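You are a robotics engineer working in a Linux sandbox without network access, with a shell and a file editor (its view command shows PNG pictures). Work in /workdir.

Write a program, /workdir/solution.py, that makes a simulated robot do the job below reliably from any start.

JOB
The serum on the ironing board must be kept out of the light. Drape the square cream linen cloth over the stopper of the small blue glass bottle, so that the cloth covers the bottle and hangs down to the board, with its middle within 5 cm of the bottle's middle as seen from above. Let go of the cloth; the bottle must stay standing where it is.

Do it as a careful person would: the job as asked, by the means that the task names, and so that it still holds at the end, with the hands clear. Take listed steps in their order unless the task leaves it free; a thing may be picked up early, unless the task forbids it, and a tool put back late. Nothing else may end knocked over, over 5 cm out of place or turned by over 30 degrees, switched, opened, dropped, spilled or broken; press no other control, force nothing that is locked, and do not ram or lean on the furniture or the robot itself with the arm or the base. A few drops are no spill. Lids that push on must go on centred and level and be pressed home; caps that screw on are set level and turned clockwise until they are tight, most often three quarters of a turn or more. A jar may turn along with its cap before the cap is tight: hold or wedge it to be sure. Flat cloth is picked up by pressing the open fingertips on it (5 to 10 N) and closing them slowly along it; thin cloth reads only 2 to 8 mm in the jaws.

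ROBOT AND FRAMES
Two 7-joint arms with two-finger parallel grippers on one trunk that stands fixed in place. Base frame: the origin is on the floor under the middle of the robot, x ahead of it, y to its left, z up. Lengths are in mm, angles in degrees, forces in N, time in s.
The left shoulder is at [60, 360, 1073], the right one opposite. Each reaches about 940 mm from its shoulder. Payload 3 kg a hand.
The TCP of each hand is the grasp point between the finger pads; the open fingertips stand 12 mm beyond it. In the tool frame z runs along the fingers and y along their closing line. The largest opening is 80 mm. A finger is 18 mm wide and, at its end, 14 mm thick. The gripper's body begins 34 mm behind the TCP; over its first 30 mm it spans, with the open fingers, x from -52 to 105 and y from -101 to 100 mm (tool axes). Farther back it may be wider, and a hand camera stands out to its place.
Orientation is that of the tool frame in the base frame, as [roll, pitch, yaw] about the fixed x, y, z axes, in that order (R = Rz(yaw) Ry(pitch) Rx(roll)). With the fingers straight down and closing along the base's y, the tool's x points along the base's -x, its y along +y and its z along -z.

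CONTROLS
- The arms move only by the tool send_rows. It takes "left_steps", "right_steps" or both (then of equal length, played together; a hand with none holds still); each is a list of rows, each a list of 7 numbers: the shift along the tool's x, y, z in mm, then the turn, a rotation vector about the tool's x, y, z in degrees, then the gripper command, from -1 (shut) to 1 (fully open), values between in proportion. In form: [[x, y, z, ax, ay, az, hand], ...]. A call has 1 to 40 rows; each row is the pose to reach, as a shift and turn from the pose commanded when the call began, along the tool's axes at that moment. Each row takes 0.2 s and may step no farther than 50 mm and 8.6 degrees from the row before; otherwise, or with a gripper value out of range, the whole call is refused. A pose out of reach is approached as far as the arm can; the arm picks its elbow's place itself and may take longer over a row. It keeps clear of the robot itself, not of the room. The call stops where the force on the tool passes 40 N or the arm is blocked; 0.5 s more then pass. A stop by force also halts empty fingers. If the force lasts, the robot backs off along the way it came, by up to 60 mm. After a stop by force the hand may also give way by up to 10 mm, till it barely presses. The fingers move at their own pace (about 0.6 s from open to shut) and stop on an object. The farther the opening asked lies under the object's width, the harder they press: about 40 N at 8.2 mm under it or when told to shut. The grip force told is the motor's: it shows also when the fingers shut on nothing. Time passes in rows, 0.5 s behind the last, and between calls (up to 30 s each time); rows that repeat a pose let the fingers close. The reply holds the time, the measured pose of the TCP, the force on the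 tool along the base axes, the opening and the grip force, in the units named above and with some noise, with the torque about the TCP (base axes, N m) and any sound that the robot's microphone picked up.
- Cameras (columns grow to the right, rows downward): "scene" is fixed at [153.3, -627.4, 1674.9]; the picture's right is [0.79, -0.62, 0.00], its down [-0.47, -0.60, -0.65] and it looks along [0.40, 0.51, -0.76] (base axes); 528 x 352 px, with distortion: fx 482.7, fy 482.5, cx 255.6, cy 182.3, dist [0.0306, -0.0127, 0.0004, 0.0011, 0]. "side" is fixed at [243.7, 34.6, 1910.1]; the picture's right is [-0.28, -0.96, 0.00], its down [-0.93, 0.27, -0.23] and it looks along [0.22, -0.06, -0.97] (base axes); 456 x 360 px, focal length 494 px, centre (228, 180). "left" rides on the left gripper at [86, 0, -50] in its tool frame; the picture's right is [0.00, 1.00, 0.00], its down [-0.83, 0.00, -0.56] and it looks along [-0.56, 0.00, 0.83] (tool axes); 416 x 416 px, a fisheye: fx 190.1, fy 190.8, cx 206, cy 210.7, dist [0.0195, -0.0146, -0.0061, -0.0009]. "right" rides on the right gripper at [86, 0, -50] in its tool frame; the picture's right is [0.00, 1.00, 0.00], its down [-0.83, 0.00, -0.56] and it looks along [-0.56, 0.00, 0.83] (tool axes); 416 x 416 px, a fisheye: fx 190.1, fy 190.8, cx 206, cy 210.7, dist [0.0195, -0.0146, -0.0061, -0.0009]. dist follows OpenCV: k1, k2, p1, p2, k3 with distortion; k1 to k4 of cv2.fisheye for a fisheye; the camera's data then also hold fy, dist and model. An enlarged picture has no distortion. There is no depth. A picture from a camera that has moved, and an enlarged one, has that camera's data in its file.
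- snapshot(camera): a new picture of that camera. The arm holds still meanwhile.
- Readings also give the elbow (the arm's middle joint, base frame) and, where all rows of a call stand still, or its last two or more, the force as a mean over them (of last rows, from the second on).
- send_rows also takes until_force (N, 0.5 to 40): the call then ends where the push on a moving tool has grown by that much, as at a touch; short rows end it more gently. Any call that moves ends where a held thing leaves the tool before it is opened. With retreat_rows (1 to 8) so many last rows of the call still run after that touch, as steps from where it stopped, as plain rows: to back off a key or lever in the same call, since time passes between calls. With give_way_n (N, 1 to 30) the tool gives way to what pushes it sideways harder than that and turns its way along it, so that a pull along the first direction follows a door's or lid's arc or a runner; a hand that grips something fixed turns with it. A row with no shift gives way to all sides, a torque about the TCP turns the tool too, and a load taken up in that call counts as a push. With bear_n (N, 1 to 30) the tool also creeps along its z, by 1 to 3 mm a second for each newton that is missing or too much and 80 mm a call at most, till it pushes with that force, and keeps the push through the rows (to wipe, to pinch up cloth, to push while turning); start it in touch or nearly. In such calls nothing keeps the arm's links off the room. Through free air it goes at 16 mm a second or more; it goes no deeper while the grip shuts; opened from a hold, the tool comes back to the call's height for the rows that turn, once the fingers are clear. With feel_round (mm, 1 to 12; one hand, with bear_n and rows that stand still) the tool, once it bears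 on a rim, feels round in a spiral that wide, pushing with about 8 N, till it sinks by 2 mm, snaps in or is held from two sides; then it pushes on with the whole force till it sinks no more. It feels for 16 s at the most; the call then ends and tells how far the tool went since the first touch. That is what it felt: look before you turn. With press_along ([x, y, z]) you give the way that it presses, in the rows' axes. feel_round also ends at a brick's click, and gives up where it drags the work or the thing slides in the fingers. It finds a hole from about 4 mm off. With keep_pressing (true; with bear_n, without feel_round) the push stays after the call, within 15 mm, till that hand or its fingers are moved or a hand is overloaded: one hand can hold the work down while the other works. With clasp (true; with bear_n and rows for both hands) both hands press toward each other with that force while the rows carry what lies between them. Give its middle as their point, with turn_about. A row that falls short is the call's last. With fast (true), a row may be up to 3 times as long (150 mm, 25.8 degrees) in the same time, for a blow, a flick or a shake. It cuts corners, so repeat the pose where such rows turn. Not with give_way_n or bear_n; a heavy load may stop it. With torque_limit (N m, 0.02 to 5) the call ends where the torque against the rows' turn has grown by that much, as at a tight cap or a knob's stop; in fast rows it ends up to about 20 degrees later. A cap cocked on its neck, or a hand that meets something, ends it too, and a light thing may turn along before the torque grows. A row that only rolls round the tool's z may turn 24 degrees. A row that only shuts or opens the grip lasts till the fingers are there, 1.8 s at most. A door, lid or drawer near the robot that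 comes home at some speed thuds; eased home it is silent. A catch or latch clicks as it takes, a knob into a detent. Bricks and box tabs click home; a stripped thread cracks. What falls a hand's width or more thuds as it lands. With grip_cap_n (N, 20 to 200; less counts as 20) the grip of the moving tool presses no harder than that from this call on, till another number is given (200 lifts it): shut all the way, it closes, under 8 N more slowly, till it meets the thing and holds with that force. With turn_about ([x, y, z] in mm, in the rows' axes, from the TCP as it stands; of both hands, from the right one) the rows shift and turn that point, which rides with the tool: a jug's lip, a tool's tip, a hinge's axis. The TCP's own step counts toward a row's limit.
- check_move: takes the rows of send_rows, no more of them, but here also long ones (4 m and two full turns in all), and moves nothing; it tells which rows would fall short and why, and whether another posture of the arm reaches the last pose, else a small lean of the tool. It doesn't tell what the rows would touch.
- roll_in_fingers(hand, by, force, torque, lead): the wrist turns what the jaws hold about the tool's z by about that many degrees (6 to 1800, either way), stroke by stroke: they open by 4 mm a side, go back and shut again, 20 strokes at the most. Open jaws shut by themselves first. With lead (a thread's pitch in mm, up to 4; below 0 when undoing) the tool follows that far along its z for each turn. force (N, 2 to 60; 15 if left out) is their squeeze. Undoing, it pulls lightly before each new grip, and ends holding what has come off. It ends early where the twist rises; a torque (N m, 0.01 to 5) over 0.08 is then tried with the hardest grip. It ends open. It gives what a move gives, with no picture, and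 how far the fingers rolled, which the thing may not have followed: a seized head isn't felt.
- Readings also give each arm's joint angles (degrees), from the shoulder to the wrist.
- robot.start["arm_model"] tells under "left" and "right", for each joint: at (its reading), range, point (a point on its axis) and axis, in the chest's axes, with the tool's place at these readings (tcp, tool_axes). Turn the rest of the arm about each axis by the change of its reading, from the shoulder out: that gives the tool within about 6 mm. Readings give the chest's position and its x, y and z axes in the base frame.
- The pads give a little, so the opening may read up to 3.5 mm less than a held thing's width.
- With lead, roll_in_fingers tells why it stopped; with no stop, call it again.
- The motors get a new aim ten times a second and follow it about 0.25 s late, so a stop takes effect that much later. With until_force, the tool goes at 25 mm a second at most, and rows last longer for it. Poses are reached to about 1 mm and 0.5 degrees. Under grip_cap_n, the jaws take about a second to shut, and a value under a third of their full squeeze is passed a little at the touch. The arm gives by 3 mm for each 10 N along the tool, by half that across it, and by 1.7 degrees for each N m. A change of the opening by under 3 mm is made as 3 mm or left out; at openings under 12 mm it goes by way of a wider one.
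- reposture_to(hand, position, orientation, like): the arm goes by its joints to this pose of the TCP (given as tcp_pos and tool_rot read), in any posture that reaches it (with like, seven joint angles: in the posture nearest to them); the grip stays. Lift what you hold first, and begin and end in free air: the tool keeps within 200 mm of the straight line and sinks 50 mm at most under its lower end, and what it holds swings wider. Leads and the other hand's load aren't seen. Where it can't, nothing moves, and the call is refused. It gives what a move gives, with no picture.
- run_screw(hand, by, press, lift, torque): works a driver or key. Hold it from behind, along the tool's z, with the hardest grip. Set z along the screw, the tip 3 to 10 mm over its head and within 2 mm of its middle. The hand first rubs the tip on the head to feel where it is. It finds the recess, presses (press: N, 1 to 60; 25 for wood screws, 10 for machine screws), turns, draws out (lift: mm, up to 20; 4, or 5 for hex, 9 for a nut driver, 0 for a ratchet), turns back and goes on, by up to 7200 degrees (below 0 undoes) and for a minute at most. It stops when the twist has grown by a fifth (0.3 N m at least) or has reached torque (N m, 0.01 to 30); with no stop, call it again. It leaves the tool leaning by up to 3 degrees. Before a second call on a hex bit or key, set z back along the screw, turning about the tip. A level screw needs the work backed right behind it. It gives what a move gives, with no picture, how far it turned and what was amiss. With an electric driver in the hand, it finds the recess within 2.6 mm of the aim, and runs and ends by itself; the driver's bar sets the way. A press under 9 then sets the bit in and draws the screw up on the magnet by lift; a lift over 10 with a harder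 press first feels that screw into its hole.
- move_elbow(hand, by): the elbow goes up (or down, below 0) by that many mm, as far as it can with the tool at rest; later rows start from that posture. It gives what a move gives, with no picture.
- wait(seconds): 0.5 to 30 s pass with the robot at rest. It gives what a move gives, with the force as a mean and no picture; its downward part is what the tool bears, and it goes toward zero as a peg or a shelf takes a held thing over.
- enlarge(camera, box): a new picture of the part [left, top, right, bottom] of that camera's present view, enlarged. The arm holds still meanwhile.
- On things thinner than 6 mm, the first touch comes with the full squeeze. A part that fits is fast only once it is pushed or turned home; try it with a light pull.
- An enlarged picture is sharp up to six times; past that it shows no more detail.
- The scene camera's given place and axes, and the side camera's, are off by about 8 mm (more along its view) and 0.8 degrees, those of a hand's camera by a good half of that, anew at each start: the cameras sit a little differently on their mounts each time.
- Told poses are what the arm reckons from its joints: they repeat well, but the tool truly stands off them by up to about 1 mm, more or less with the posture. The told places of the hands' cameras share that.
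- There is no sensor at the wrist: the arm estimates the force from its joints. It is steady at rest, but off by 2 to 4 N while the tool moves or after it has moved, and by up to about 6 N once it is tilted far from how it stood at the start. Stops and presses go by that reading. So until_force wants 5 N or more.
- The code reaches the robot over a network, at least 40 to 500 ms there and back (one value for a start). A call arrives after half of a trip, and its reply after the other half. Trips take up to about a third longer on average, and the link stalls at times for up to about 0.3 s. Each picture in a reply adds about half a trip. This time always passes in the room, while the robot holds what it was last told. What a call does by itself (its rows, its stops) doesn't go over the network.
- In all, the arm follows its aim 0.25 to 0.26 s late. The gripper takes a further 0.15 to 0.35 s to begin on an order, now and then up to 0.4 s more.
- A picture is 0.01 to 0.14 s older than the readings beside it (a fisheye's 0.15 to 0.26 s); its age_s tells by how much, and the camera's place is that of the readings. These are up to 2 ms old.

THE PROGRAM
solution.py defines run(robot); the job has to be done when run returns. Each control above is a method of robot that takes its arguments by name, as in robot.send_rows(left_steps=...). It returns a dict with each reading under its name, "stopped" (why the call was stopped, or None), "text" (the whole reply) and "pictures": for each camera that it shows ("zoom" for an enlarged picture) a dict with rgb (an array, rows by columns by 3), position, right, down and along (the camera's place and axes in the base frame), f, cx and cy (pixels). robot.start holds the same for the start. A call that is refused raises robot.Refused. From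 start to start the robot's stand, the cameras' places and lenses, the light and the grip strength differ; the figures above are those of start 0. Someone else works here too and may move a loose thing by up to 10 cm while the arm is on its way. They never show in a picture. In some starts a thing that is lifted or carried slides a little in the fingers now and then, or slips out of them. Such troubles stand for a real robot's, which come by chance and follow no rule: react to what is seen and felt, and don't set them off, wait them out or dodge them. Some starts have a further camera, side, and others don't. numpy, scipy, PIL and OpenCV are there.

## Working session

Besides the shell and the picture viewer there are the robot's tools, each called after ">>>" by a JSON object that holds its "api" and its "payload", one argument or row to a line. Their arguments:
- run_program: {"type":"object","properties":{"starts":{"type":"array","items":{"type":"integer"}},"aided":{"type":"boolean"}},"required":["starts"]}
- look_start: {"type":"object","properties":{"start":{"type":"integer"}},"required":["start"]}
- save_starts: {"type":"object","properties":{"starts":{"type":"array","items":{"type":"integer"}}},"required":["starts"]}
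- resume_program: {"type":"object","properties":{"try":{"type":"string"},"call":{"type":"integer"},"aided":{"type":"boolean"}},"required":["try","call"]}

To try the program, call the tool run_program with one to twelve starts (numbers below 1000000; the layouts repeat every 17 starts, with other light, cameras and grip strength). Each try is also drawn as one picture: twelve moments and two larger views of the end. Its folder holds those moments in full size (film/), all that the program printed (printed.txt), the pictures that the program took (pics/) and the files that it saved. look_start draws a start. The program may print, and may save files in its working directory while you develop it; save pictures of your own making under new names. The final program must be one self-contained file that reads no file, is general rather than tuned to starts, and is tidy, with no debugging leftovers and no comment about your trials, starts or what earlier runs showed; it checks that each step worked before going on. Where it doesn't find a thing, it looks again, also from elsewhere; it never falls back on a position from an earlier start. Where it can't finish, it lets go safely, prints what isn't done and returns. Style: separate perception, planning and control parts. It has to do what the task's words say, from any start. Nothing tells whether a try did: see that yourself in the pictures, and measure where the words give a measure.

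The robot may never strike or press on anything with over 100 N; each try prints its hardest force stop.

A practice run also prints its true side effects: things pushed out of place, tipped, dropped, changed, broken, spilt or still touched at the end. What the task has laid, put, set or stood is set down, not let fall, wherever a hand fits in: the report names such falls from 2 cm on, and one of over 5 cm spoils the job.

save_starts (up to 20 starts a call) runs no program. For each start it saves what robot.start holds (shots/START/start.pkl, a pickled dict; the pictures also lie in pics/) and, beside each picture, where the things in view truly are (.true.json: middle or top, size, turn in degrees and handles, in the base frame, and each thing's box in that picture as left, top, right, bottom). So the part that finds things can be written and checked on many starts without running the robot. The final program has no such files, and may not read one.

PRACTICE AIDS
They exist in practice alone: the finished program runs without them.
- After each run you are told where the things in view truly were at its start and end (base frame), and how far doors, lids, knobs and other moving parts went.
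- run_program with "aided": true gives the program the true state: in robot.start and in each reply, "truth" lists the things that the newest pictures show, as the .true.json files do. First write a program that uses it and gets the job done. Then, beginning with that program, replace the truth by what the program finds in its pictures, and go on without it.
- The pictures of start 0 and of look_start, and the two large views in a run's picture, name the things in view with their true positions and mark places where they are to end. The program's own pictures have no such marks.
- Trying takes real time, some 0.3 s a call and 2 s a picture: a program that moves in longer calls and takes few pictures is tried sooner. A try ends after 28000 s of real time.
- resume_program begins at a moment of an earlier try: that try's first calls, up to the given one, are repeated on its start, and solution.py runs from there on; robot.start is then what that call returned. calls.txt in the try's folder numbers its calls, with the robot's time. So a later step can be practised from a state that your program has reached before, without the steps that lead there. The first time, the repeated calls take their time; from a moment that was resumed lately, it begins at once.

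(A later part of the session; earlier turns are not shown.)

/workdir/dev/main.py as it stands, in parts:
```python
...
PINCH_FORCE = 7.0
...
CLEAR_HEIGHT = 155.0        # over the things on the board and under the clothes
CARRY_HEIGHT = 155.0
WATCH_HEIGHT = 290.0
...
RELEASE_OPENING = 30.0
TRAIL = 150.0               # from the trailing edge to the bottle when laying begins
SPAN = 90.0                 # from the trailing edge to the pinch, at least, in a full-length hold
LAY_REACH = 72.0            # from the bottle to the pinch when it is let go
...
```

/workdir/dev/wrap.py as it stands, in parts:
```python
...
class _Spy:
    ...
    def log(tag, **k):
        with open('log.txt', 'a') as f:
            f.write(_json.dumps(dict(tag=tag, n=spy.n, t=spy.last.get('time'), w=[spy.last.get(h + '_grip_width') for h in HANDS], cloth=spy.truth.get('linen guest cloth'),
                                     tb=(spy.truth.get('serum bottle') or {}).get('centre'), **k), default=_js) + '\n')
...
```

```bash
cd /workdir/dev && sed -n 420,1100p main.py
```

```text
# --------------------------------------------------------------------------------------

@dataclass
class Pose:
    position: np.ndarray
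    rotation: Rotation

    def apply(self, points):
        return self.position + self.rotation.apply(points)

    def raised(self, by):
        return Pose(self.position + (0.0, 0.0, by), self.rotation)

    def distance(self, other):
        """How far (mm) and by how much of a turn (degrees) the other pose is away."""
        turn = (self.rotation.inv() * other.rotation).magnitude()
        return np.linalg.norm(other.position - self.position), np.degrees(turn)

    def towards(self, other, share):
        turn = (self.rotation.inv() * other.rotation).as_rotvec()
        return Pose(self.position + share * (other.position - self.position),
                    self.rotation * Rotation.from_rotvec(share * turn))


def read_pose(readings, hand):
    return Pose(np.array(readings[hand + "_tcp_pos"], float),
                Rotation.from_euler("xyz", readings[hand + "_tool_rot"], degrees=True))


def pointing(heading, lean):
    """Fingers down, then leaning forward; at heading 0 they close along y, camera behind."""
    return Rotation.from_euler("yz", [180.0 - lean, heading], degrees=True)


def hand_at(board, place, height, heading=0.0, lean=0.0):
    """The pose with the fingertips at this height over an (x, y) place."""
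    rotation = pointing(heading, lean)
    return Pose(np.array([*place, board.z + height]) - rotation.apply((0, 0, FINGERTIP)), rotation)


def closing_heading(direction):
    """The heading at which the fingers close along this direction."""
    return (np.degrees(np.arctan2(direction[1], direction[0])) % 180.0) - 90.0


def hand_points():
    """Points all over the gripper's body, its camera and the wrist, in the tool frame."""
    def box(*spans):
        return np.stack(np.meshgrid(*[np.linspace(*span) for span in spans]), axis=-1).reshape(-1, 3)
    ring = [(np.cos(angle), np.sin(angle)) for angle in np.linspace(0, 2 * np.pi, 16, endpoint=False)]
    return np.concatenate([
        box((-32, 32, 5), (-101, 101, 15), (-100, -34, 3)),
        box((-52, -52, 1), (-80, 20, 5), (-100, -55, 2)),
        box((67, 105, 3), (-19, 19, 3), (-70, -34, 2)),
        [(48 * cos, 48 * sin, z) for cos, sin in ring for z in np.linspace(-290, -100, 8)]])


HAND_POINTS = hand_points()


def is_clear(pose, board, bottle):
    """Whether the hand keeps its margin from the board, the bottle, the iron and the clothes."""
    x, y, z = pose.apply(HAND_POINTS).T
    height = z - board.z
    beside_bottle = np.hypot(x - bottle[0], y - bottle[1]) - BOTTLE_RADIUS
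    gaps = [height, np.maximum(beside_bottle - 3.0, height - BOTTLE_HEIGHT - 5.0)]
    gaps += [np.maximum(board.iron + beyond - y, height - top) for beyond, top in IRON]
    gaps += [np.maximum(board.middle + beyond - x, hem - height) for beyond, hem in CLOTHES]
    return np.min(gaps) >= MARGIN


def watch_pose(board, y):
    """High over the board's near half, with the camera looking across the whole width."""
    return hand_at(board, (board.middle - 80.0, y), WATCH_HEIGHT)


def oblique_pose(board, target, heading, distance, height):
    """A pose whose camera looks at a place on the board from this heading."""
    rotation = pointing(heading, LEAN)
    back = -distance * np.array([np.cos(np.radians(heading)), np.sin(np.radians(heading))])
    return Pose(np.array([*(target + back), board.z + height]) - rotation.apply(CAMERA_IN_TOOL), rotation)


def plan_pinch(cloth, outward, board, bottle):
    """The clear pose nearest to the middle of this edge with both fingertips on the cloth."""
    middle = cloth.edge(outward).mean(axis=0)
    options = itertools.product(range(-70, 71, 10), (0, 12, -12, 24, -24), (0, 8, 16), LEANS)

    def cost(option):
        aside, turn, deeper, lean = option
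        return abs(aside) + 0.8 * abs(turn) + 1.5 * deeper + abs(lean - LEAN)

    for aside, turn, deeper, lean in sorted(options, key=cost):
        rim = cloth.rim(middle + aside * across(outward), outward)
        if rim is not None:
            place = rim - (PINCH_INSET + deeper) * outward
            pose = hand_at(board, place, 0.0, closing_heading(outward) + turn, lean)
            if can_press(pose, PINCH_OPENING, cloth.mask, board, bottle):
                return pose
    return None


def plan_slide(cloth, outward, board, bottle):
    """The clear pose for pressing on the cloth as far out in this direction as possible."""
    inner = morph(cloth.mask, cv2.MORPH_ERODE, 12.5)
    places = GRID[::3, ::3][inner[::3, ::3]]
    offsets = places - cloth.middle
    merit = offsets @ outward - 0.7 * np.abs(offsets @ across(outward))
    for place in places[np.argsort(-merit)[:np.sum(merit > 0)]]:
        for heading, lean in itertools.product((0, 30, -30, 60, -60), LEANS[:2]):
            pose = hand_at(board, place, 0.0, heading, lean)
            if can_press(pose, SLIDE_OPENING, inner, board, bottle):
                return pose
    return None


def can_press(pose, opening, mask, board, bottle):
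    """Whether both fingertips come down on the mask, off the bottle, with the hand clear."""
    tips = pose.apply([(0, side * opening / 2, FINGERTIP) for side in (-1, 0, 1)])[:, :2]
    off_bottle = np.linalg.norm(tips - bottle, axis=1).min() > BOTTLE_RADIUS + 35
    return off_bottle and covers(mask, tips).all() and is_clear(pose.raised(3.0), board, bottle)


def carry_pose(board, bottle, place, height, direction):
    """The hand over this place, leaning back just as far as the clothes require."""
    for lean in np.arange(LEAN, 61.0, 3.0):
        pose = hand_at(board, place, height, closing_heading(direction), lean)
        if is_clear(pose, board, bottle):
            return pose
    return None


def plan_lay(board, bottle, direction, begin, span):
    """A straight path from begin, over the stopper, down to the lowest clear place beyond it.

    The less cloth spans from the trailing edge to the pinch, the sooner the path ends.
    """
    farthest = max(LAY_REACH - 0.8 * max(SPAN - span, 0.0), 10.0)
    options = [(reach, height) for reach in farthest - np.arange(0.0, 25.0, 6.0)
               for height in np.arange(LAY_HEIGHT if reach > 58 else BOTTLE_HEIGHT + 15, 140.0, 4.0)]
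    for reach, height in sorted(options, key=lambda option: option[1] - option[0]):
        path = [carry_pose(board, bottle, bottle + direction * along, up, direction)
                for along, up in np.linspace((begin, CARRY_HEIGHT), (reach, height), 6)[1:]]
        if all(pose is not None for pose in path):
            return path
    raise Trouble("there is no room to lay the cloth beyond the bottle")


def lowest_clear(pose, board, bottle):
    """The pose straight below this one where the hand comes nearest to the board."""
    while pose.position[2] > board.z + FINGERTIP + 15 and is_clear(pose.raised(-5.0), board, bottle):
        pose = pose.raised(-5.0)
    return pose


# --------------------------------------------------------------------------------------
# Control
# --------------------------------------------------------------------------------------

class Arms:
    """Moves the two hands and keeps the latest readings."""

    def __init__(self, robot):
        self.robot = robot
        self.readings = robot.start
        self.opening = {hand: self.width(hand) for hand in HANDS}

    def pose(self, hand):
        return read_pose(self.readings, hand)

    def fingertips(self, hand):
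        return self.pose(hand).apply((0, 0, FINGERTIP))[:2]

    def width(self, hand):
        return self.readings[hand + "_grip_width"]

    def holds(self, hand):
        return self.opening[hand] == 0 and self.width(hand) > HELD_WIDTH

    def look(self, *cameras):
        views = []
        for camera in cameras:
            reply = self.robot.snapshot(camera=camera)
            self.readings = {**self.readings, **reply}
            views.append(View(camera, reply["pictures"][camera], self.readings))
        return views

    def _send(self, steps, **options):
        """Play (pose, opening) steps for each hand; returns why they were stopped, if so."""
        for first in range(0, max(map(len, steps.values())), 40):
            rows = {}
            for hand, hand_steps in steps.items():
                now = self.pose(hand)
                back = now.rotation.inv()
                rows[hand + "_steps"] = [
                    [*back.apply(pose.position - now.position).tolist(),
                     *(back * pose.rotation).as_rotvec(degrees=True).tolist(),
                     float(np.clip(2 * opening / FULL_OPENING - 1, -1, 1))]
                    for pose, opening in hand_steps[first:first + 40]]
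                self.opening[hand] = hand_steps[-1][1]
            self.readings = self.robot.send_rows(**rows, **options)
            if self.readings["stopped"]:
                return self.readings["stopped"]
        return None

    def _steps(self, hand, path, stride, opening=None):
        opening = self.opening[hand] if opening is None else opening
        steps, last = [], self.pose(hand)
        for pose in path:
            shift, turn = last.distance(pose)
            count = int(max(shift / stride, turn / 6.0)) + 1
            steps += [(last.towards(pose, (index + 1) / count), opening) for index in range(count)]
            last = pose
        return steps

    def move(self, paths, stride=28.0, opening=None, tolerance=12.0, **options):
        """Take each named hand through its poses, and make sure that it arrives."""
        steps = {hand: self._steps(hand, path, stride, opening) for hand, path in paths.items()}
        longest = max(map(len, steps.values()))
        stopped = self._send({hand: rows + rows[-1:] * (longest - len(rows))
                              for hand, rows in steps.items()}, **options)
        if stopped:
            raise Trouble(stopped)
        for hand, path in paths.items():
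            shift, turn = self.pose(hand).distance(path[-1])
            if max(shift, 2 * turn) > tolerance:
                raise Trouble(f"the {hand} hand fell short of its goal")

    def grip(self, hand, opening):
        self._send({hand: [(self.pose(hand), opening)] * 2})

    def touch(self, hand, pose, doubt):
        """Lower the fingertips onto a surface within doubt of this pose; returns its z.

        The force reading is noisy, so a contact counts once it repeats at the same level.
        """
        self.move({hand: [pose.raised(doubt)]}, stride=14.0)
        felt = np.inf
        for _ in range(6):
            if not self._send({hand: self._steps(hand, [pose.raised(-doubt)], 4.0)}, until_force=6.0):
                break
            tips = self.pose(hand).apply([(side * FINGER_WIDTH / 2, 0, FINGERTIP) for side in (-1, 1)])
            felt, before = tips[:, 2].min(), felt
            if abs(felt - before) < 2.5:
                return felt
        raise Trouble("the board was not felt where it was seen")

    def pinch(self, hand):
        """Press on the cloth and close the fingers slowly along it."""
        pose, wide = self.pose(hand), self.opening[hand]
        openings = [wide] * 3 + list(np.arange(wide - 7.0, 11.0, -7.0)) + [0.0] * 3
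        self._send({hand: [(pose, opening) for opening in openings]}, bear_n=PINCH_FORCE)
        if not self.holds(hand):
            raise Trouble("the pinch caught no cloth")

    def slide(self, hand, shift):
        """Press on the cloth and draw it along the board."""
        pose = self.pose(hand)
        goal = Pose(pose.position + (*shift, 0.0), pose.rotation)
        steps = [(pose, self.opening[hand])] * 3 + self._steps(hand, [goal], 9.0)
        stopped = self._send({hand: steps}, bear_n=SLIDE_FORCE)
        if stopped:
            raise Trouble(stopped)


# --------------------------------------------------------------------------------------
# The job
# --------------------------------------------------------------------------------------

class Job:
    def __init__(self, robot):
        self.robot = robot
        self.arms = Arms(robot)
        self.board = None
        self.bottle = None      # (x, y) where it was last seen
        self.side = None        # length of the cloth's edge
        self.forward = None     # the direction of the cloth's side edges, towards the bottle
        self.watch = None       # each hand's pose for looking at the board

    # ---- looking

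    def recognise(self, views, z=None):
        """Find bottle, board and cloth together; returns the cloth, or None."""
        close = [view for view in views if view.on_hand]
        for point in bottle_candidates(views)[:4]:
            board = find_board(views, point[:2], point[2] - BOTTLE_CENTROID if z is None else z)
            cloth = board and find_cloth(close, board)
            if cloth:
                self.board, self.bottle, self.side = board, point[:2], np.sqrt(cloth.area)
                self.forward = cloth.axis(self.bottle - cloth.middle)
                self.watch = {"left": watch_pose(board, point[1] + 60.0),
                              "right": watch_pose(board, cloth.middle[1] - 170.0)}
                return cloth
        return None

    def search(self):
        """Find the things in the first pictures, or else from other places; returns the cloth."""
        start = self.robot.start
        cloth = self.recognise([View(name, picture, start) for name, picture in start["pictures"].items()])
        for y_left, y_right, lean in ((200, -200, 10), (320, -60, 10), (60, -320, 10), (200, -200, 25)):
            if cloth:
                break
            paths = {}
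            for hand, y in zip(HANDS, (y_left, y_right)):
                now = self.arms.pose(hand).position
                paths[hand] = [Pose(np.array([400.0, now[1], now[2]]), pointing(0, lean)),
                               Pose(np.array([400.0, y, max(now[2], 1180.0)]), pointing(0, lean))]
            self.arms.move(paths, tolerance=LOOSE)
            cloth = self.recognise(self.arms.look(*start["pictures"]))
        if not cloth:
            raise Trouble("the bottle and the cloth were not found")
        return cloth

    def measure_board(self, cloth):
        """The cameras give the board's level only roughly: feel it, then look again."""
        self.withdraw()
        cloth = self.recognise(self.arms.look("right", "left")) or cloth
        pose = hand_at(self.board, (self.board.middle - 60.0, cloth.middle[1]), 0.0, 0.0, LEAN)
        self.approach("right", pose, FULL_OPENING)
        self.board.z = z = self.arms.touch("right", pose, doubt=50.0)
        self.withdraw()
        self.recognise(self.arms.look("right", "left"), z)

    def stray_blue(self, views):
        """The widest blue patch that shows the bottle away from its known place, or None."""
        return next((patch for width, patch in blue_on_board(views, self.board)
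                     if width > 12 and not patch.belongs_to(self.bottle, self.board)), None)

    def track_bottle(self, views):
        """Follow the bottle; a mere part of it counts only if it shows that the bottle was moved."""
        whole = [patch for _, patch in blue_on_board(views, self.board) if patch.is_whole_bottle(self.board)]
        patch = min(whole, key=lambda patch: patch.ray[2]) if whole else self.stray_blue(views)
        if patch:
            self.bottle = patch.place(self.board)

    def survey(self):
        """Look from the watch poses, and from nearby if need be; returns the views and the cloth."""
        self.withdraw()
        for shift in (0.0, 70.0, -70.0):
            if shift:
                self.arms.move({hand: [Pose(pose.position + (-30.0, shift, 0.0), pose.rotation)]
                                for hand, pose in self.watch.items()}, tolerance=LOOSE)
            views = self.arms.look("right", "left")
            self.track_bottle(views)
            cloth = find_cloth(views, self.board)
            if cloth:
                return views, cloth
        raise Trouble("the cloth is not on the board")

    def faults(self, views, cloth):
        """What is wrong with the drape, as a list of phrases."""
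        if np.linalg.norm(cloth.middle - self.bottle) > 2 * CENTRED:
            return ["the cloth is not over the bottle"]
        outline = find_cloth(views, self.board, height=DRAPE_HEIGHT) or cloth
        middle = GRID[hull(outline.mask)].mean(axis=0) + BUNCHING * self.forward
        offset = np.linalg.norm(middle - self.bottle)
        left = self.watch["left"]
        for pose in (Pose(left.position - (0.0, 50.0, 0.0), left.rotation),
                     oblique_pose(self.board, self.bottle, -60.0, 250.0, 250.0)):
            self.arms.move({"left": [pose]}, tolerance=LOOSE)
            views = views + self.arms.look("left")
        self.withdraw()
        peak = height_at(views[1:3], self.board, self.bottle)
        sight = [width for width, _ in blue_on_board(views, self.board)]
        DEBUG('check', peak=peak, sight=sight, middle=middle - self.bottle, area=outline.area)
        faults = []
        if sight:
            faults.append("a part of the bottle is uncovered")
        if offset > CENTRED:
            faults.append(f"the cloth's middle is {offset:.0f} mm from the bottle's")
        if peak is not None and peak < BOTTLE_HEIGHT - 30:
            faults.append("the cloth does not rest on the stopper")
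        return faults

    # ---- moving

    def withdraw(self):
        """Bring the hands to their watch poses: up off the board, back from the clothes, across."""
        for hand in sorted(HANDS, key=lambda hand: self.arms.pose(hand).position[2]):
            now, goal = self.arms.pose(hand), self.watch[hand]
            shift, turn = now.distance(goal)
            if shift > 15 or turn > 3:
                up = now.raised(max(0.0, self.board.z + CLEAR_HEIGHT - now.position[2]))
                back = Pose(np.array([min(goal.position[0], up.position[0]), *up.position[1:]]), up.rotation)
                self.arms.move({hand: [up, back, goal]}, tolerance=LOOSE)

    def approach(self, hand, pose, opening):
        """Bring a hand in under the clothes to hover over this pose, with the other out of its way."""
        other, outward = ("right", -1.0) if hand == "left" else ("left", 1.0)
        if outward * (self.arms.pose(other).position[1] - pose.position[1]) < HAND_SPACING - 20:
            self.arms.move({other: [watch_pose(self.board, pose.position[1] + outward * HAND_SPACING)]},
                           tolerance=LOOSE)
        above = pose.raised(CLEAR_HEIGHT - 25.0)
        x = min(self.arms.pose(hand).position[0], above.position[0])
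        before = Pose(np.array([x, *above.position[1:]]), pose.rotation)
        self.arms.move({hand: [before, pose.raised(HOVER_HEIGHT + 25.0), pose.raised(HOVER_HEIGHT)]},
                       opening=opening)

    def press_on(self, hand, pose, opening, cloth):
        """Set the fingertips on the cloth, checking from just above that nothing has moved."""
        self.approach(hand, pose, opening)
        views = self.arms.look(*HANDS)
        DEBUG('hover', closer=pose.position)
        if self.stray_blue(views) or cloth_has_moved(views, self.board, cloth):
            raise Trouble("the cloth or the bottle has moved")
        self.arms.touch(hand, pose, doubt=20.0)

    def carry(self, path, **options):
        self.arms.move({"left": path}, **options)
        if not self.arms.holds("left"):
            raise Trouble("the cloth slipped out of the fingers")

    def let_go(self):
        """Lower the cloth if it is held, and open the fingers."""
        try:
            if self.arms.holds("left"):
                low = lowest_clear(self.arms.pose("left"), self.board, self.bottle)
                self.arms.move({"left": [low]}, stride=10.0, until_force=8.0)
        except Trouble as trouble:
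            print(f"Letting go here: {trouble}.")
        self.arms.grip("left", RELEASE_OPENING)

    # ---- the steps

    def drape(self, cloth, pinch):
        """Draw the cloth over the bottle by its leading edge and lay it down."""
        self.press_on("left", pinch, PINCH_OPENING, cloth)
        self.arms.pinch("left")
        direction = unit(self.bottle - cloth.middle)
        along = min((self.arms.fingertips("left") - self.bottle) @ direction, -120.0)
        for _ in range(6):
            pose = carry_pose(self.board, self.bottle, self.bottle + direction * along, CARRY_HEIGHT, direction)
            if pose is None:
                raise Trouble("there is no room to carry the cloth")
            self.carry([pose], stride=13.0)
            views = self.arms.look("right", "left")
            stray = self.stray_blue(views[1:])
            if stray:
                self.bottle = stray.place(self.board)
                direction = unit(self.bottle - cloth.middle)
            hanging = find_cloth(views[:1], self.board)
            trail = hanging and hanging.reach(self.bottle, -direction)
            if trail is None:
                raise Trouble("the cloth's trailing edge was not seen")
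            gap = trail - TRAIL
            begin = (self.arms.fingertips("left") - self.bottle) @ direction
            DEBUG('drag', span=begin + trail, bottle=self.bottle, gap=gap, along=begin)
            if gap < 8 or begin > 0:
                break
            along = min(begin + (gap if gap < 80 else gap - 50), 5.0)
        path = plan_lay(self.board, self.bottle, direction, begin, begin + trail)
        self.carry(path[:2], stride=10.0)
        self.carry(path[2:], stride=10.0, until_force=9.0)
        DEBUG('laid', z=self.arms.pose("left").position[2] - self.board.z)
        self.arms.grip("left", RELEASE_OPENING)

    def draw_back(self, cloth):
        """Slide the cloth off the bottle by its trailing edge, which also pulls its folds out."""
        pose = plan_slide(cloth, -self.forward, self.board, self.bottle)
        if pose is None:
            raise Trouble("there is no room to draw the cloth back")
        self.press_on("right", pose, SLIDE_OPENING, cloth)
        goal = self.bottle - self.forward * (self.side + 80.0)
        goal[0] = self.board.middle - 15.0
        self.arms.slide("right", goal - self.arms.fingertips("right"))

    def work(self):
        """Returns what is left undone: nothing if the job is done."""
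        self.measure_board(self.search())
        faults = ["the cloth is not over the bottle"]
        drawn_back = False
        for rounds_left in range(MAX_ROUNDS, -1, -1):
            try:
                views, cloth = self.survey()
                faults = self.faults(views, cloth)
                if not faults or not rounds_left:
                    break
                flat = cloth.area > 0.8 * self.side ** 2
                DEBUG('round', area=cloth.area / self.side ** 2, faults=faults, side=self.side, z=self.board.z)
                if flat:
                    self.forward = cloth.axis(self.bottle - cloth.middle)
                pinch = (flat or drawn_back) and plan_pinch(cloth, self.forward, self.board, self.bottle)
                drawn_back = not pinch
                if pinch:
                    self.drape(cloth, pinch)
                else:
                    self.draw_back(cloth)
            except Trouble as trouble:
                print(f"Trying again: {trouble}.")
                self.let_go()
        return faults


def DEBUG(*a, **k): pass


def run(robot):
    job = Job(robot)
    try:
        faults = job.work()
    except (Trouble, robot.Refused) as trouble:
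        faults = [str(trouble)]
    print("Not done: " + "; ".join(faults) + "." if faults else "Done: the cloth covers the bottle.")
```

```bash
cd /workdir/dev && cat wrap.py; echo ------; cat var.py; echo -----; cat build.sh; echo -----; cat res.py; echo ----; cat ends.py; echo ----; cat ld.py
```

```text
# ======== development wrapper ========
import pickle as _pickle, json as _json, traceback as _tb, zlib as _zlib
_run = run
class _Spy:
    def __init__(s, robot):
        s._r = robot; s.start = robot.start; s.Refused = robot.Refused; s.truth = {}; s._note(robot.start); s.last = robot.start; s.n = 0; s.hook = None; s.shots = []; s.all = {k: v for k, v in robot.start.items() if k not in ('pictures', 'arm_model')}
    def _note(s, rep):
        t = rep.get('truth')
        if t:
            if isinstance(t, dict): t = t.get('things', t)
            for x in t: s.truth[x['name']] = x
    def __getattr__(s, name):
        f = getattr(s._r, name)
        def call(**k):
            if s.hook: k = s.hook(name, k) or k
            rep = f(**k); s._note(rep); s.n += 1
            s.all.update({a: b for a, b in rep.items() if a not in ('pictures', 'truth', 'text')}); s.last = s.all
            if name == 'send_rows' and ('short' in rep['text'] or rep['stopped'] and 'until_force' not in k): s.log('note', msg=str(rep['stopped']) + ' | '.join(l for l in rep['text'].split('\n') if 'short' in l)[:200])
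            if name == 'snapshot':
                p = dict(rep['pictures'][k['camera']]); p['rgb'] = cv2.imencode('.png', np.ascontiguousarray(p['rgb']))[1]
                s.shots.append(dict(n=s.n, cam=k['camera'], pic=p, readings=dict(s.all), truth=dict(s.truth)))
            return rep
        return call
def _js(o):
    if isinstance(o, (np.ndarray, np.floating, np.integer, np.bool_)): return np.round(np.asarray(o, float), 2).tolist()
    return str(o)
def run(robot):
    spy = _Spy(robot); g = globals()
    def log(tag, **k):
        with open('log.txt', 'a') as f:
            f.write(_json.dumps(dict(tag=tag, n=spy.n, t=spy.last.get('time'), w=[spy.last.get(h + '_grip_width') for h in HANDS], cloth=spy.truth.get('linen guest cloth'),
                                     tb=(spy.truth.get('serum bottle') or {}).get('centre'), **k), default=_js) + '\n')
    g['DEBUG'] = log; spy.log = log
    g['print'] = lambda *a: log('print', msg=' '.join(map(str, a)))
    rng = np.random.default_rng(_zlib.crc32(repr([robot.start['left_tcp_pos'], robot.start['right_tcp_pos'], robot.start['pictures']['scene']['rgb'][50, 50].tolist()]).encode()))
    var = _variant(rng, spy) or {}
    g.update(var); log('VAR', var=var)
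    try:
        _run(spy)
        if g.get('INSPECT'): _inspect(spy, log)
    except Exception:
        log('CRASH', msg=_tb.format_exc()[-300:])
    j = _jobs[-1]
    _pickle.dump(dict(shots=spy.shots, board=j.board and dict(vars(j.board)), bottle=j.bottle), open('shots.pkl', 'wb'))
_jobs = []
_init = Job.__init__
def _keep(self, robot): _init(self, robot); _jobs.append(self)
Job.__init__ = _keep
def _inspect(spy, log):
    j = _jobs[-1]; b = j.board; j.withdraw(); out = []
    def cam(heading, dist, h, lean):
        R = pointing(heading, lean); a = np.radians(heading)
        return Pose(np.array([j.bottle[0] - dist * np.cos(a), j.bottle[1] - dist * np.sin(a), b.z + h]) - R.apply(CAMERA_IN_TOOL), R)
    def count(v):
        P = np.array([[*(j.bottle + r * np.array([np.cos(a), np.sin(a)])), b.z + h] for a in np.linspace(0, 6.28, 12) for r, h in ((24, -3), (24, 45), (12, 70))])
        m = np.zeros(v.grey.shape, np.uint8); cv2.fillConvexPoly(m, cv2.convexHull(v.project(P).astype(np.int32)), 1)
        return int((v.blue & (m > 0)).sum())
    try: j.arms.move({'left': [cam(-50, 260, 190, 20), cam(-45, 250, 130, 22)], 'right': [cam(75, 330, 200, 22), cam(80, 300, 100, 25)]})
    except Trouble: pass
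    out += [count(v) for v in j.arms.look('left', 'right')]
    log('inspect', blue=out)
------
def _variant(rng, spy):
    return dict(INSPECT=True, CARRY_HEIGHT=float(rng.uniform(100, 140)), TRAIL=float(rng.uniform(150, 175)))
-----
cd /workdir; cat dev/main.py dev/wrap.py dev/var.py > solution.py; python3 -c "import ast;ast.parse(open('solution.py').read())"
-----
import sys,json,glob,numpy as np
r=lambda a:np.round(a).astype(int).tolist()
for d in sorted(glob.glob(f'runs/{sys.argv[1]}_start*'),key=lambda d:int(d.split('start')[1].split('_')[0])):
    f=glob.glob(d+'/log.txt')
    if not f: print(d,'nolog'); continue
    o=d.split('_')[1][5:]+' '
    for l in open(f[0]):
        e=json.loads(l); c=e['cloth']; B=np.array(e['tb'][:2]) if e['tb'] else None; t=e['tag']
        if t=='VAR': o+=str([round(v,1) if isinstance(v,float) else v for k,v in e['var'].items() if k!='INSPECT'])
        elif t=='round': o+='\n   #%d R z%d a%.2f %s'%(e['n'],e['z']-879,e['area'],'' if 'not over' in e['faults'][0] else e['faults'])
        elif t=='drag':
            o+=' d(%d s%d)'%(e['along'],e['span']); be=r(np.array(e['bottle'])-B)
        elif t=='laid': o+=' be%s laid z%d'%(be,e['z'])
        elif t=='check':
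            o+=' CHK pk%s s%s m%s'%(e['peak'],r(e['sight']),r(e['middle']))
            if c: k=np.array(c['own_corners'])[:,:2]-B; o+=' TRUE%s top%d op%.2f w%d tr%s'%(r(np.array(c['centre'][:2])-B),c['top_z']-879,c['lies_open'],np.linalg.norm(k[0]-k[3]),r((k[0]+k[3])/2))
        elif t=='print': o+=' <%s t%d>'%(e['msg'][:70].replace('Trying again','TA').replace('Done: the cloth covers the bottle.','Done'),e['t'] or -1)
        elif t=='hover': o+=' h%s'%(e['closer'] and r(np.array(e['closer'][:2])-B),)
        elif t=='inspect': o+=' blue%s'%e['blue']
        else: o+=' %s %s'%(t,{k:v for k,v in e.items() if k not in('tag','n','t','w','cloth','tb')})
    print(o.replace(', ',','))
----
import sys; sys.path.insert(0,'dev')
from ld import *
tiles=[]
for d in sorted(glob.glob(f'runs/{sys.argv[1]}_*')):
    P=load(d); row=[]
    S=P['shots']; T=np.array(S[0]['truth']['serum bottle']['centre']) if S[0]['truth'] else np.r_[P['bottle'],901]
    for s in [S[int(k)] for k in sys.argv[2].split(',')]:
        v=view(s); a=M.unit(T+(0,0,10)-v.origin); rt=M.unit(np.cross(a,(0,0,1))); dn=np.cross(a,rt); D=np.linalg.norm(T-v.origin)
        g=np.stack(np.meshgrid(np.linspace(-170,170,170),np.linspace(-130,130,130)),-1)
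        pts=v.origin+a*D+g[...,:1]*rt+g[...,1:]*dn
        row.append(np.stack([v.sample(s['pic']['rgb'][...,k],pts) for k in (2,1,0)],-1).astype(np.uint8))
    im=np.hstack(row).copy(); cv2.putText(im,d.split('start')[1],(2,12),0,0.45,(0,255,255),1); tiles.append(im)
while len(tiles)%2: tiles.append(tiles[0]*0)
cv2.imwrite('/tmp/a.png',np.vstack([np.hstack(tiles[i:i+2]) for i in range(0,len(tiles),2)]))
----
import sys,pickle,numpy as np,cv2,glob
sys.path.insert(0,'dev'); import main as M
def load(d):
    P=pickle.load(open(d+'/shots.pkl','rb'))
    for s in P['shots']:
        s['pic']['rgb']=cv2.imdecode(s['pic']['rgb'],1)
    P['board']=M.Board(**P['board'])
    return P
def view(s): return M.View(s['cam'],s['pic'],s['readings'])
r=lambda a:np.round(a).astype(int).tolist()
```

```bash
cd /workdir/dev && sed -i 's/^CARRY_HEIGHT = 155.0/CARRY_HEIGHT = 130.0/; s/^TRAIL = 150.0 /TRAIL = 155.0 /; s/^SPAN = 90.0  /SPAN = 115.0 /' main.py && grep -n "^CARRY_HEIGHT\|^TRAIL\|^SPAN" main.py
cat > var.py <<'EOF'
def _variant(rng, spy):
    mode = int(rng.integers(0, 4)); frac = float(rng.uniform(0.3, 0.95))
    st = dict(k=0, done=False, pinched=False)
    def hook(name, k):
        if name != 'send_rows' or st['done'] or 'left_steps' not in k: return
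        rows = [list(r) for r in k['left_steps']]
        if k.get('bear_n') == PINCH_FORCE and not st['pinched']:
            st['pinched'] = True
            return
        if st['pinched']:
            st['k'] += 1
            if st['k'] == mode + 1:
                st['done'] = True
                i = max(1, int(frac * len(rows)))
                rows = rows[:i]
                rows += [rows[-1][:6] + [-0.6]] * 4 + [rows[-1][:6] + [-1.0]] * 3
                spy.log('SLIP')
                return dict(k, left_steps=rows)
    spy.hook = hook
    return dict(INSPECT=True, MODE=mode, FRAC=frac)
EOF
sh build.sh
```

```text
46:CARRY_HEIGHT = 130.0
51:TRAIL = 155.0               # from the trailing edge to the bottle when laying begins
52:SPAN = 115.0                # from the trailing edge to the pinch, at least, in a full-length hold
```

>>> {"api": "run_program", "payload": {
  "starts": [150,151,152,153,154,155,156,157,158,159],
  "aided": true
}}

```text
start 150: the program ran to its end; ended at 130 s after 81 calls; force stops 0; side effects: none; picture: runs/012_start150/film.png
truly, at the start (base frame, mm): linen guest cloth middle [580.0, -138.0, 880.0], its own corners [[720.0, -277.0, 880.0], [720.0, 2.0, 880.0], [440.0, 3.0, 880.0], [440.0, -277.0, 880.0]], 100% lying open; ironing board top top [580.0, -137.0, 879.0], turned -90.0 degrees; serum cap middle [540.0, 100.0, 938.0], turned 90.0 degrees; serum bottle middle [540.0, 100.0, 901.0], turned 90.0 degrees; deodorant cap middle [610.0, -430.0, 969.0], turned 90.0 degrees; ironing board middle [580.0, -250.0, 439.0], turned -90.0 degrees; iron heat dial middle [565.0, 309.0, 939.0], turned to 0.0 degrees (shut 0.0, open 270.0); deodorant stick middle [610.0, -430.0, 919.0], turned 90.0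 degrees; iron middle [580.0, 309.0, 936.0], turned -180.0 degrees
truly, at the end (base frame, mm): linen guest cloth middle [537.0, 120.0, 907.0], its own corners [[601.0, -17.0, 880.0], [548.0, 179.0, 880.0], [462.0, 230.0, 880.0], [469.0, -7.0, 880.0]], 47% lying open; ironing board top top [580.0, -138.0, 879.0], turned -90.0 degrees; serum cap middle [540.0, 100.0, 938.0], turned 90.0 degrees; iron heat dial middle [565.0, 309.0, 939.0], turned to 0.0 degrees (shut 0.0, open 270.0); serum bottle middle [540.0, 100.0, 901.0], turned 90.0 degrees; iron middle [580.0, 309.0, 936.0], turned -180.0 degrees; ironing board middle [580.0, -250.0, 439.0], turned -90.0 degrees; deodorant cap middle [610.0, -430.0, 969.0], turned 90.0 degrees; deodorant stick middle [610.0, -430.0, 919.0], turned 90.0 degrees
truly, parts that move: iron heat dial turns from 0 (shut) to 270 (open) degrees: 0 at the start, 0 to 0 on the way, 0 at the end

start 151: the program ran to its end; ended at 281 s after 155 calls; force stops 0; side effects: none; picture: runs/012_start151/film.png
truly, at the start (base frame, mm): linen guest cloth middle [530.0, -138.0, 880.0], its own corners [[670.0, -277.0, 880.0], [670.0, 2.0, 880.0], [390.0, 3.0, 880.0], [390.0, -277.0, 880.0]], 100% lying open; ironing board top top [530.0, -137.0, 879.0], turned -90.0 degrees; iron heat dial middle [515.0, 309.0, 939.0], turned to 0.0 degrees (shut 0.0, open 270.0); iron middle [530.0, 309.0, 936.0], turned -180.0 degrees; serum cap middle [490.0, 100.0, 938.0], turned 90.0 degrees; serum bottle middle [490.0, 100.0, 901.0], turned 90.0 degrees; deodorant cap middle [560.0, -430.0, 969.0], turned 90.0 degrees; deodorant stick middle [560.0, -430.0, 919.0], turned 90.0 degrees; ironing board middle [530.0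, -250.0, 439.0], turned -90.0 degrees; iron plug middle [938.0, 309.0, 920.0], turned -90.0 degrees
truly, at the end (base frame, mm): linen guest cloth middle [502.0, 108.0, 913.0], its own corners [[537.0, 39.0, 880.0], [510.0, 69.0, 907.0], [438.0, 106.0, 900.0], [524.0, 28.0, 880.0]], 21% lying open; ironing board top top [530.0, -138.0, 879.0], turned -90.0 degrees; serum cap middle [490.0, 100.0, 938.0], turned 90.0 degrees; iron heat dial middle [515.0, 309.0, 939.0], turned to 0.0 degrees (shut 0.0, open 270.0); serum bottle middle [490.0, 100.0, 901.0], turned 90.0 degrees; iron middle [530.0, 309.0, 936.0], turned -180.0 degrees; ironing board middle [530.0, -250.0, 439.0], turned -90.0 degrees; deodorant cap middle [560.0, -430.0, 969.0], turned 90.0 degrees; deodorant stick middle [560.0, -430.0, 919.0], turned 90.0 degrees
truly, parts that move: iron heat dial turns from 0 (shut) to 270 (open) degrees: 0 at the start, 0 to 0 on the way, 0 at the end

start 152: the program ran to its end; ended at 121 s after 80 calls; force stops 0; side effects: none; picture: runs/012_start152/film.png
truly, at the start (base frame, mm): linen guest cloth middle [580.0, -138.0, 880.0], its own corners [[720.0, -277.0, 880.0], [720.0, 2.0, 880.0], [440.0, 3.0, 880.0], [440.0, -277.0, 880.0]], 100% lying open; ironing board top top [580.0, -137.0, 879.0], turned -90.0 degrees; serum cap middle [540.0, 100.0, 938.0], turned 90.0 degrees; iron heat dial middle [565.0, 309.0, 939.0], turned to 0.0 degrees (shut 0.0, open 270.0); serum bottle middle [540.0, 100.0, 901.0], turned 90.0 degrees; iron middle [580.0, 309.0, 936.0], turned -180.0 degrees; deodorant cap middle [610.0, -430.0, 969.0], turned 90.0 degrees; deodorant stick middle [610.0, -430.0, 919.0], turned 90.0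 degrees; ironing board middle [580.0, -250.0, 439.0], turned -90.0 degrees; blouse on a hanger middle [610.0, -116.0, 1545.0], turned 91.0 degrees; t-shirt on a hanger middle [673.0, -107.0, 1496.0], turned 89.0 degrees
truly, at the end (base frame, mm): linen guest cloth middle [550.0, 116.0, 905.0], its own corners [[678.0, 46.0, 880.0], [579.0, 228.0, 895.0], [448.0, 207.0, 892.0], [490.0, -19.0, 880.0]], 53% lying open; ironing board top top [580.0, -138.0, 879.0], turned -90.0 degrees; serum cap middle [540.0, 100.0, 938.0], turned 90.0 degrees; iron heat dial middle [565.0, 309.0, 939.0], turned to 0.0 degrees (shut 0.0, open 270.0); serum bottle middle [540.0, 100.0, 901.0], turned 90.0 degrees; iron middle [580.0, 309.0, 936.0], turned -180.0 degrees; ironing board middle [580.0, -250.0, 439.0], turned -90.0 degrees; deodorant cap middle [610.0, -430.0, 969.0], turned 90.0 degrees; deodorant stick middle [610.0, -430.0, 919.0], turned 90.0 degrees
truly, parts that move: iron heat dial turns from 0 (shut) to 270 (open) degrees: 0 at the start, 0 to 0 on the way, 0 at the end

start 153: the program ran to its end; ended at 106 s after 70 calls; force stops 0; side effects: none; picture: runs/012_start153/film.png
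truly, at the start (base frame, mm): linen guest cloth middle [530.0, -88.0, 880.0], its own corners [[670.0, -227.0, 880.0], [670.0, 52.0, 880.0], [390.0, 53.0, 880.0], [390.0, -227.0, 880.0]], 100% lying open; ironing board top top [530.0, -87.0, 879.0], turned -90.0 degrees; iron heat dial middle [515.0, 359.0, 939.0], turned to 0.0 degrees (shut 0.0, open 270.0); serum cap middle [490.0, 150.0, 938.0], turned 90.0 degrees; iron middle [530.0, 359.0, 936.0], turned -180.0 degrees; serum bottle middle [490.0, 150.0, 901.0], turned 90.0 degrees; deodorant cap middle [560.0, -380.0, 969.0], turned 90.0 degrees; deodorant stick middle [560.0, -380.0, 919.0], turned 90.0 degrees; ironing board middle [530.0, -200.0, 439.0], turned -90.0 degrees; iron plug middle [938.0, 359.0, 920.0], turned -90.0 degrees; t-shirt on a hanger middle [623.0, -57.0, 1496.0], turned 89.0 degrees; blouse on a hanger middle [560.0, -66.0, 1545.0], turned 91.0 degrees
truly, at the end (base frame, mm): linen guest cloth middle [488.0, 160.0, 904.0], its own corners [[570.0, 25.0, 880.0], [539.0, 209.0, 882.0], [378.0, 253.0, 882.0], [391.0, 59.0, 880.0]], 52% lying open; ironing board top top [530.0, -88.0, 879.0], turned -90.0 degrees; serum cap middle [490.0, 150.0, 938.0], turned 90.0 degrees; iron heat dial middle [515.0, 359.0, 939.0], turned to 0.0 degrees (shut 0.0, open 270.0); serum bottle middle [490.0, 150.0, 901.0], turned 90.0 degrees; iron middle [530.0, 359.0, 936.0], turned -180.0 degrees; ironing board middle [530.0, -200.0, 439.0], turned -90.0 degrees; deodorant cap middle [560.0, -380.0, 969.0], turned 90.0 degrees; deodorant stick middle [560.0, -380.0, 919.0], turned 90.0 degrees
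truly, parts that move: iron heat dial turns from 0 (shut) to 270 (open) degrees: 0 at the start, 0 to 0 on the way, 0 at the end

start 154: the program ran to its end; ended at 115 s after 75 calls; force stops 0; side effects: none; picture: runs/012_start154/film.png
truly, at the start (base frame, mm): linen guest cloth middle [530.0, -138.0, 880.0], its own corners [[670.0, -277.0, 880.0], [670.0, 2.0, 880.0], [390.0, 3.0, 880.0], [390.0, -277.0, 880.0]], 100% lying open; ironing board top top [530.0, -137.0, 879.0], turned -90.0 degrees; serum cap middle [490.0, 100.0, 938.0], turned 90.0 degrees; serum bottle middle [490.0, 100.0, 901.0], turned 90.0 degrees; iron heat dial middle [515.0, 309.0, 939.0], turned to 0.0 degrees (shut 0.0, open 270.0); iron middle [530.0, 309.0, 936.0], turned -180.0 degrees; deodorant cap middle [560.0, -430.0, 969.0], turned 90.0 degrees; deodorant stick middle [560.0, -430.0, 919.0], turned 90.0 degrees; ironing board middle [530.0, -250.0, 439.0], turned -90.0 degrees
truly, at the end (base frame, mm): linen guest cloth middle [480.0, 119.0, 911.0], its own corners [[576.0, 36.0, 880.0], [510.0, 177.0, 880.0], [493.0, 180.0, 884.0], [367.0, 67.0, 880.0]], 38% lying open; ironing board top top [530.0, -138.0, 879.0], turned -90.0 degrees; serum cap middle [490.0, 100.0, 938.0], turned 90.0 degrees; iron heat dial middle [515.0, 309.0, 939.0], turned to 0.0 degrees (shut 0.0, open 270.0); serum bottle middle [490.0, 100.0, 901.0], turned 90.0 degrees; iron middle [530.0, 309.0, 936.0], turned -180.0 degrees; ironing board middle [530.0, -250.0, 439.0], turned -90.0 degrees; deodorant cap middle [560.0, -430.0, 969.0], turned 90.0 degrees; deodorant stick middle [560.0, -430.0, 919.0], turned 90.0 degrees
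truly, parts that move: iron heat dial turns from 0 (shut) to 270 (open) degrees: 0 at the start, 0 to 0 on the way, 0 at the end

start 155: the program ran to its end; ended at 113 s after 74 calls; force stops 0; side effects: none; picture: runs/012_start155/film.png
truly, at the start (base frame, mm): linen guest cloth middle [580.0, -138.0, 880.0], its own corners [[720.0, -277.0, 880.0], [720.0, 2.0, 880.0], [440.0, 3.0, 880.0], [440.0, -277.0, 880.0]], 100% lying open; ironing board top top [580.0, -137.0, 879.0], turned -90.0 degrees; iron heat dial middle [565.0, 309.0, 939.0], turned to 0.0 degrees (shut 0.0, open 270.0); serum cap middle [540.0, 100.0, 938.0], turned 90.0 degrees; iron middle [580.0, 309.0, 936.0], turned -180.0 degrees; serum bottle middle [540.0, 100.0, 901.0], turned 90.0 degrees; deodorant cap middle [610.0, -430.0, 969.0], turned 90.0 degrees; deodorant stick middle [610.0, -430.0, 919.0], turned 90.0 degrees; ironing board middle [580.0, -250.0, 439.0], turned -90.0 degrees
truly, at the end (base frame, mm): linen guest cloth middle [523.0, 111.0, 908.0], its own corners [[600.0, -7.0, 880.0], [590.0, 191.0, 893.0], [433.0, 139.0, 889.0], [454.0, -25.0, 880.0]], 49% lying open; ironing board top top [580.0, -137.0, 879.0], turned -90.0 degrees; serum cap middle [540.0, 100.0, 938.0], turned 90.0 degrees; iron heat dial middle [565.0, 309.0, 939.0], turned to 0.0 degrees (shut 0.0, open 270.0); serum bottle middle [540.0, 100.0, 901.0], turned 90.0 degrees; iron middle [580.0, 309.0, 936.0], turned -180.0 degrees; ironing board middle [580.0, -250.0, 439.0], turned -90.0 degrees; deodorant cap middle [610.0, -430.0, 969.0], turned 90.0 degrees; deodorant stick middle [610.0, -430.0, 919.0], turned 90.0 degrees
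truly, parts that move: iron heat dial turns from 0 (shut) to 270 (open) degrees: 0 at the start, 0 to 0 on the way, 0 at the end

start 156: the program ran to its end; ended at 126 s after 83 calls; force stops 0; side effects: none; picture: runs/012_start156/film.png
truly, at the start (base frame, mm): linen guest cloth middle [530.0, -88.0, 880.0], its own corners [[670.0, -227.0, 880.0], [670.0, 52.0, 880.0], [390.0, 53.0, 880.0], [390.0, -227.0, 880.0]], 100% lying open; ironing board top top [530.0, -87.0, 879.0], turned -90.0 degrees; serum cap middle [490.0, 150.0, 938.0], turned 90.0 degrees; serum bottle middle [490.0, 150.0, 901.0], turned 90.0 degrees; iron heat dial middle [515.0, 359.0, 939.0], turned to 0.0 degrees (shut 0.0, open 270.0); deodorant cap middle [560.0, -380.0, 969.0], turned 90.0 degrees; iron middle [530.0, 359.0, 936.0], turned -180.0 degrees; deodorant stick middle [560.0, -380.0, 919.0], turned 90.0 degrees; ironing board middle [530.0, -200.0, 439.0], turned -90.0 degrees
truly, at the end (base frame, mm): linen guest cloth middle [491.0, 161.0, 902.0], its own corners [[557.0, 26.0, 880.0], [533.0, 212.0, 880.0], [515.0, 173.0, 908.0], [414.0, 52.0, 880.0]], 46% lying open; ironing board top top [530.0, -88.0, 879.0], turned -90.0 degrees; serum cap middle [490.0, 150.0, 938.0], turned 90.0 degrees; iron heat dial middle [515.0, 359.0, 939.0], turned to 0.0 degrees (shut 0.0, open 270.0); serum bottle middle [490.0, 150.0, 901.0], turned 90.0 degrees; iron middle [530.0, 359.0, 936.0], turned -180.0 degrees; ironing board middle [530.0, -200.0, 439.0], turned -90.0 degrees; deodorant cap middle [560.0, -380.0, 969.0], turned 90.0 degrees; deodorant stick middle [560.0, -380.0, 919.0], turned 90.0 degrees
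truly, parts that move: iron heat dial turns from 0 (shut) to 270 (open) degrees: 0 at the start, 0 to 0 on the way, 0 at the end

start 157: the program ran to its end; ended at 128 s after 66 calls; force stops 0; side effects: none; picture: runs/012_start157/film.png
truly, at the start (base frame, mm): linen guest cloth middle [530.0, -137.0, 880.0], its own corners [[670.0, -277.0, 880.0], [670.0, 3.0, 880.0], [390.0, 3.0, 880.0], [390.0, -277.0, 880.0]], 100% lying open; ironing board top top [530.0, -137.0, 879.0], turned -90.0 degrees; serum cap middle [490.0, 100.0, 938.0], turned 90.0 degrees; serum bottle middle [490.0, 100.0, 901.0], turned 90.0 degrees; iron heat dial middle [515.0, 309.0, 939.0], turned to 0.0 degrees (shut 0.0, open 270.0); iron middle [530.0, 309.0, 936.0], turned -180.0 degrees; deodorant cap middle [560.0, -430.0, 969.0], turned 90.0 degrees; deodorant stick middle [560.0, -430.0, 919.0], turned 90.0 degrees; ironing board middle [530.0, -249.0, 439.0], turned -90.0 degrees; blouse on a hanger middle [560.0, -116.0, 1545.0], turned 91.0 degrees; t-shirt on a hanger middle [623.0, -107.0, 1496.0], turned 89.0 degrees; shirt on a hanger middle [771.0, -100.0, 1465.0], turned 88.0 degrees
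truly, at the end (base frame, mm): linen guest cloth middle [479.0, 110.0, 909.0], its own corners [[551.0, 14.0, 880.0], [538.0, 154.0, 880.0], [438.0, 169.0, 880.0], [441.0, -14.0, 880.0]], 36% lying open; ironing board top top [530.0, -137.0, 879.0], turned -90.0 degrees; iron heat dial middle [515.0, 309.0, 939.0], turned to 0.0 degrees (shut 0.0, open 270.0); serum bottle middle [490.0, 100.0, 901.0], turned 90.0 degrees; iron middle [530.0, 309.0, 936.0], turned -180.0 degrees; ironing board middle [530.0, -249.0, 439.0], turned -90.0 degrees; deodorant cap middle [560.0, -430.0, 969.0], turned 90.0 degrees; deodorant stick middle [560.0, -430.0, 919.0], turned 90.0 degrees
truly, parts that move: iron heat dial turns from 0 (shut) to 270 (open) degrees: 0 at the start, 0 to 0 on the way, 0 at the end

start 158: the program ran to its end; ended at 118 s after 83 calls; force stops 0; side effects: none; picture: runs/012_start158/film.png
truly, at the start (base frame, mm): linen guest cloth middle [580.0, -137.0, 880.0], its own corners [[720.0, -277.0, 880.0], [720.0, 3.0, 880.0], [440.0, 3.0, 880.0], [440.0, -277.0, 880.0]], 100% lying open; ironing board top top [580.0, -137.0, 879.0], turned -90.0 degrees; serum cap middle [540.0, 100.0, 938.0], turned 90.0 degrees; serum bottle middle [540.0, 100.0, 901.0], turned 90.0 degrees; iron heat dial middle [565.0, 309.0, 939.0], turned to 0.0 degrees (shut 0.0, open 270.0); iron middle [580.0, 309.0, 936.0], turned -180.0 degrees; deodorant cap middle [610.0, -430.0, 969.0], turned 90.0 degrees; deodorant stick middle [610.0, -430.0, 919.0], turned 90.0 degrees; ironing board middle [580.0, -249.0, 439.0], turned -90.0 degrees; blouse on a hanger middle [610.0, -116.0, 1545.0], turned 91.0 degrees; t-shirt on a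 hanger middle [673.0, -107.0, 1496.0], turned 89.0 degrees
truly, at the end (base frame, mm): linen guest cloth middle [545.0, 115.0, 905.0], its own corners [[674.0, 22.0, 880.0], [573.0, 238.0, 880.0], [474.0, 143.0, 888.0], [517.0, -15.0, 880.0]], 49% lying open; ironing board top top [580.0, -137.0, 879.0], turned -90.0 degrees; serum cap middle [540.0, 100.0, 938.0], turned 90.0 degrees; iron heat dial middle [565.0, 309.0, 939.0], turned to 0.0 degrees (shut 0.0, open 270.0); serum bottle middle [540.0, 100.0, 901.0], turned 90.0 degrees; iron middle [580.0, 309.0, 936.0], turned -180.0 degrees; ironing board middle [580.0, -249.0, 439.0], turned -90.0 degrees; deodorant cap middle [610.0, -430.0, 969.0], turned 90.0 degrees; deodorant stick middle [610.0, -430.0, 919.0], turned 90.0 degrees
truly, parts that move: iron heat dial turns from 0 (shut) to 270 (open) degrees: 0 at the start, 0 to 0 on the way, 0 at the end

start 159: the program ran to its end; ended at 233 s after 157 calls; force stops 0; side effects: none; picture: runs/012_start159/film.png
truly, at the start (base frame, mm): linen guest cloth middle [530.0, -88.0, 880.0], its own corners [[670.0, -227.0, 880.0], [670.0, 52.0, 880.0], [390.0, 53.0, 880.0], [390.0, -227.0, 880.0]], 100% lying open; ironing board top top [530.0, -87.0, 879.0], turned -90.0 degrees; serum cap middle [490.0, 150.0, 938.0], turned 90.0 degrees; serum bottle middle [490.0, 150.0, 901.0], turned 90.0 degrees; deodorant cap middle [560.0, -380.0, 969.0], turned 90.0 degrees; iron heat dial middle [515.0, 359.0, 939.0], turned to 0.0 degrees (shut 0.0, open 270.0); deodorant stick middle [560.0, -380.0, 919.0], turned 90.0 degrees; ironing board middle [530.0, -200.0, 439.0], turned -90.0 degrees; iron middle [530.0,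 359.0, 936.0], turned -180.0 degrees
truly, at the end (base frame, mm): linen guest cloth middle [506.0, 172.0, 902.0], its own corners [[596.0, 67.0, 880.0], [498.0, 130.0, 926.0], [369.0, 221.0, 895.0], [536.0, 104.0, 888.0]], 25% lying open; ironing board top top [530.0, -88.0, 879.0], turned -90.0 degrees; serum cap middle [490.0, 150.0, 938.0], turned 90.0 degrees; iron heat dial middle [515.0, 359.0, 939.0], turned to 0.0 degrees (shut 0.0, open 270.0); serum bottle middle [490.0, 150.0, 901.0], turned 90.0 degrees; iron middle [530.0, 359.0, 936.0], turned -180.0 degrees; ironing board middle [530.0, -200.0, 439.0], turned -90.0 degrees; deodorant cap middle [560.0, -380.0, 969.0], turned 90.0 degrees; deodorant stick middle [560.0, -380.0, 919.0], turned 90.0 degrees
truly, parts that move: iron heat dial turns from 0 (shut) to 270 (open) degrees: 0 at the start, 0 to 0 on the way, 0 at the end
```

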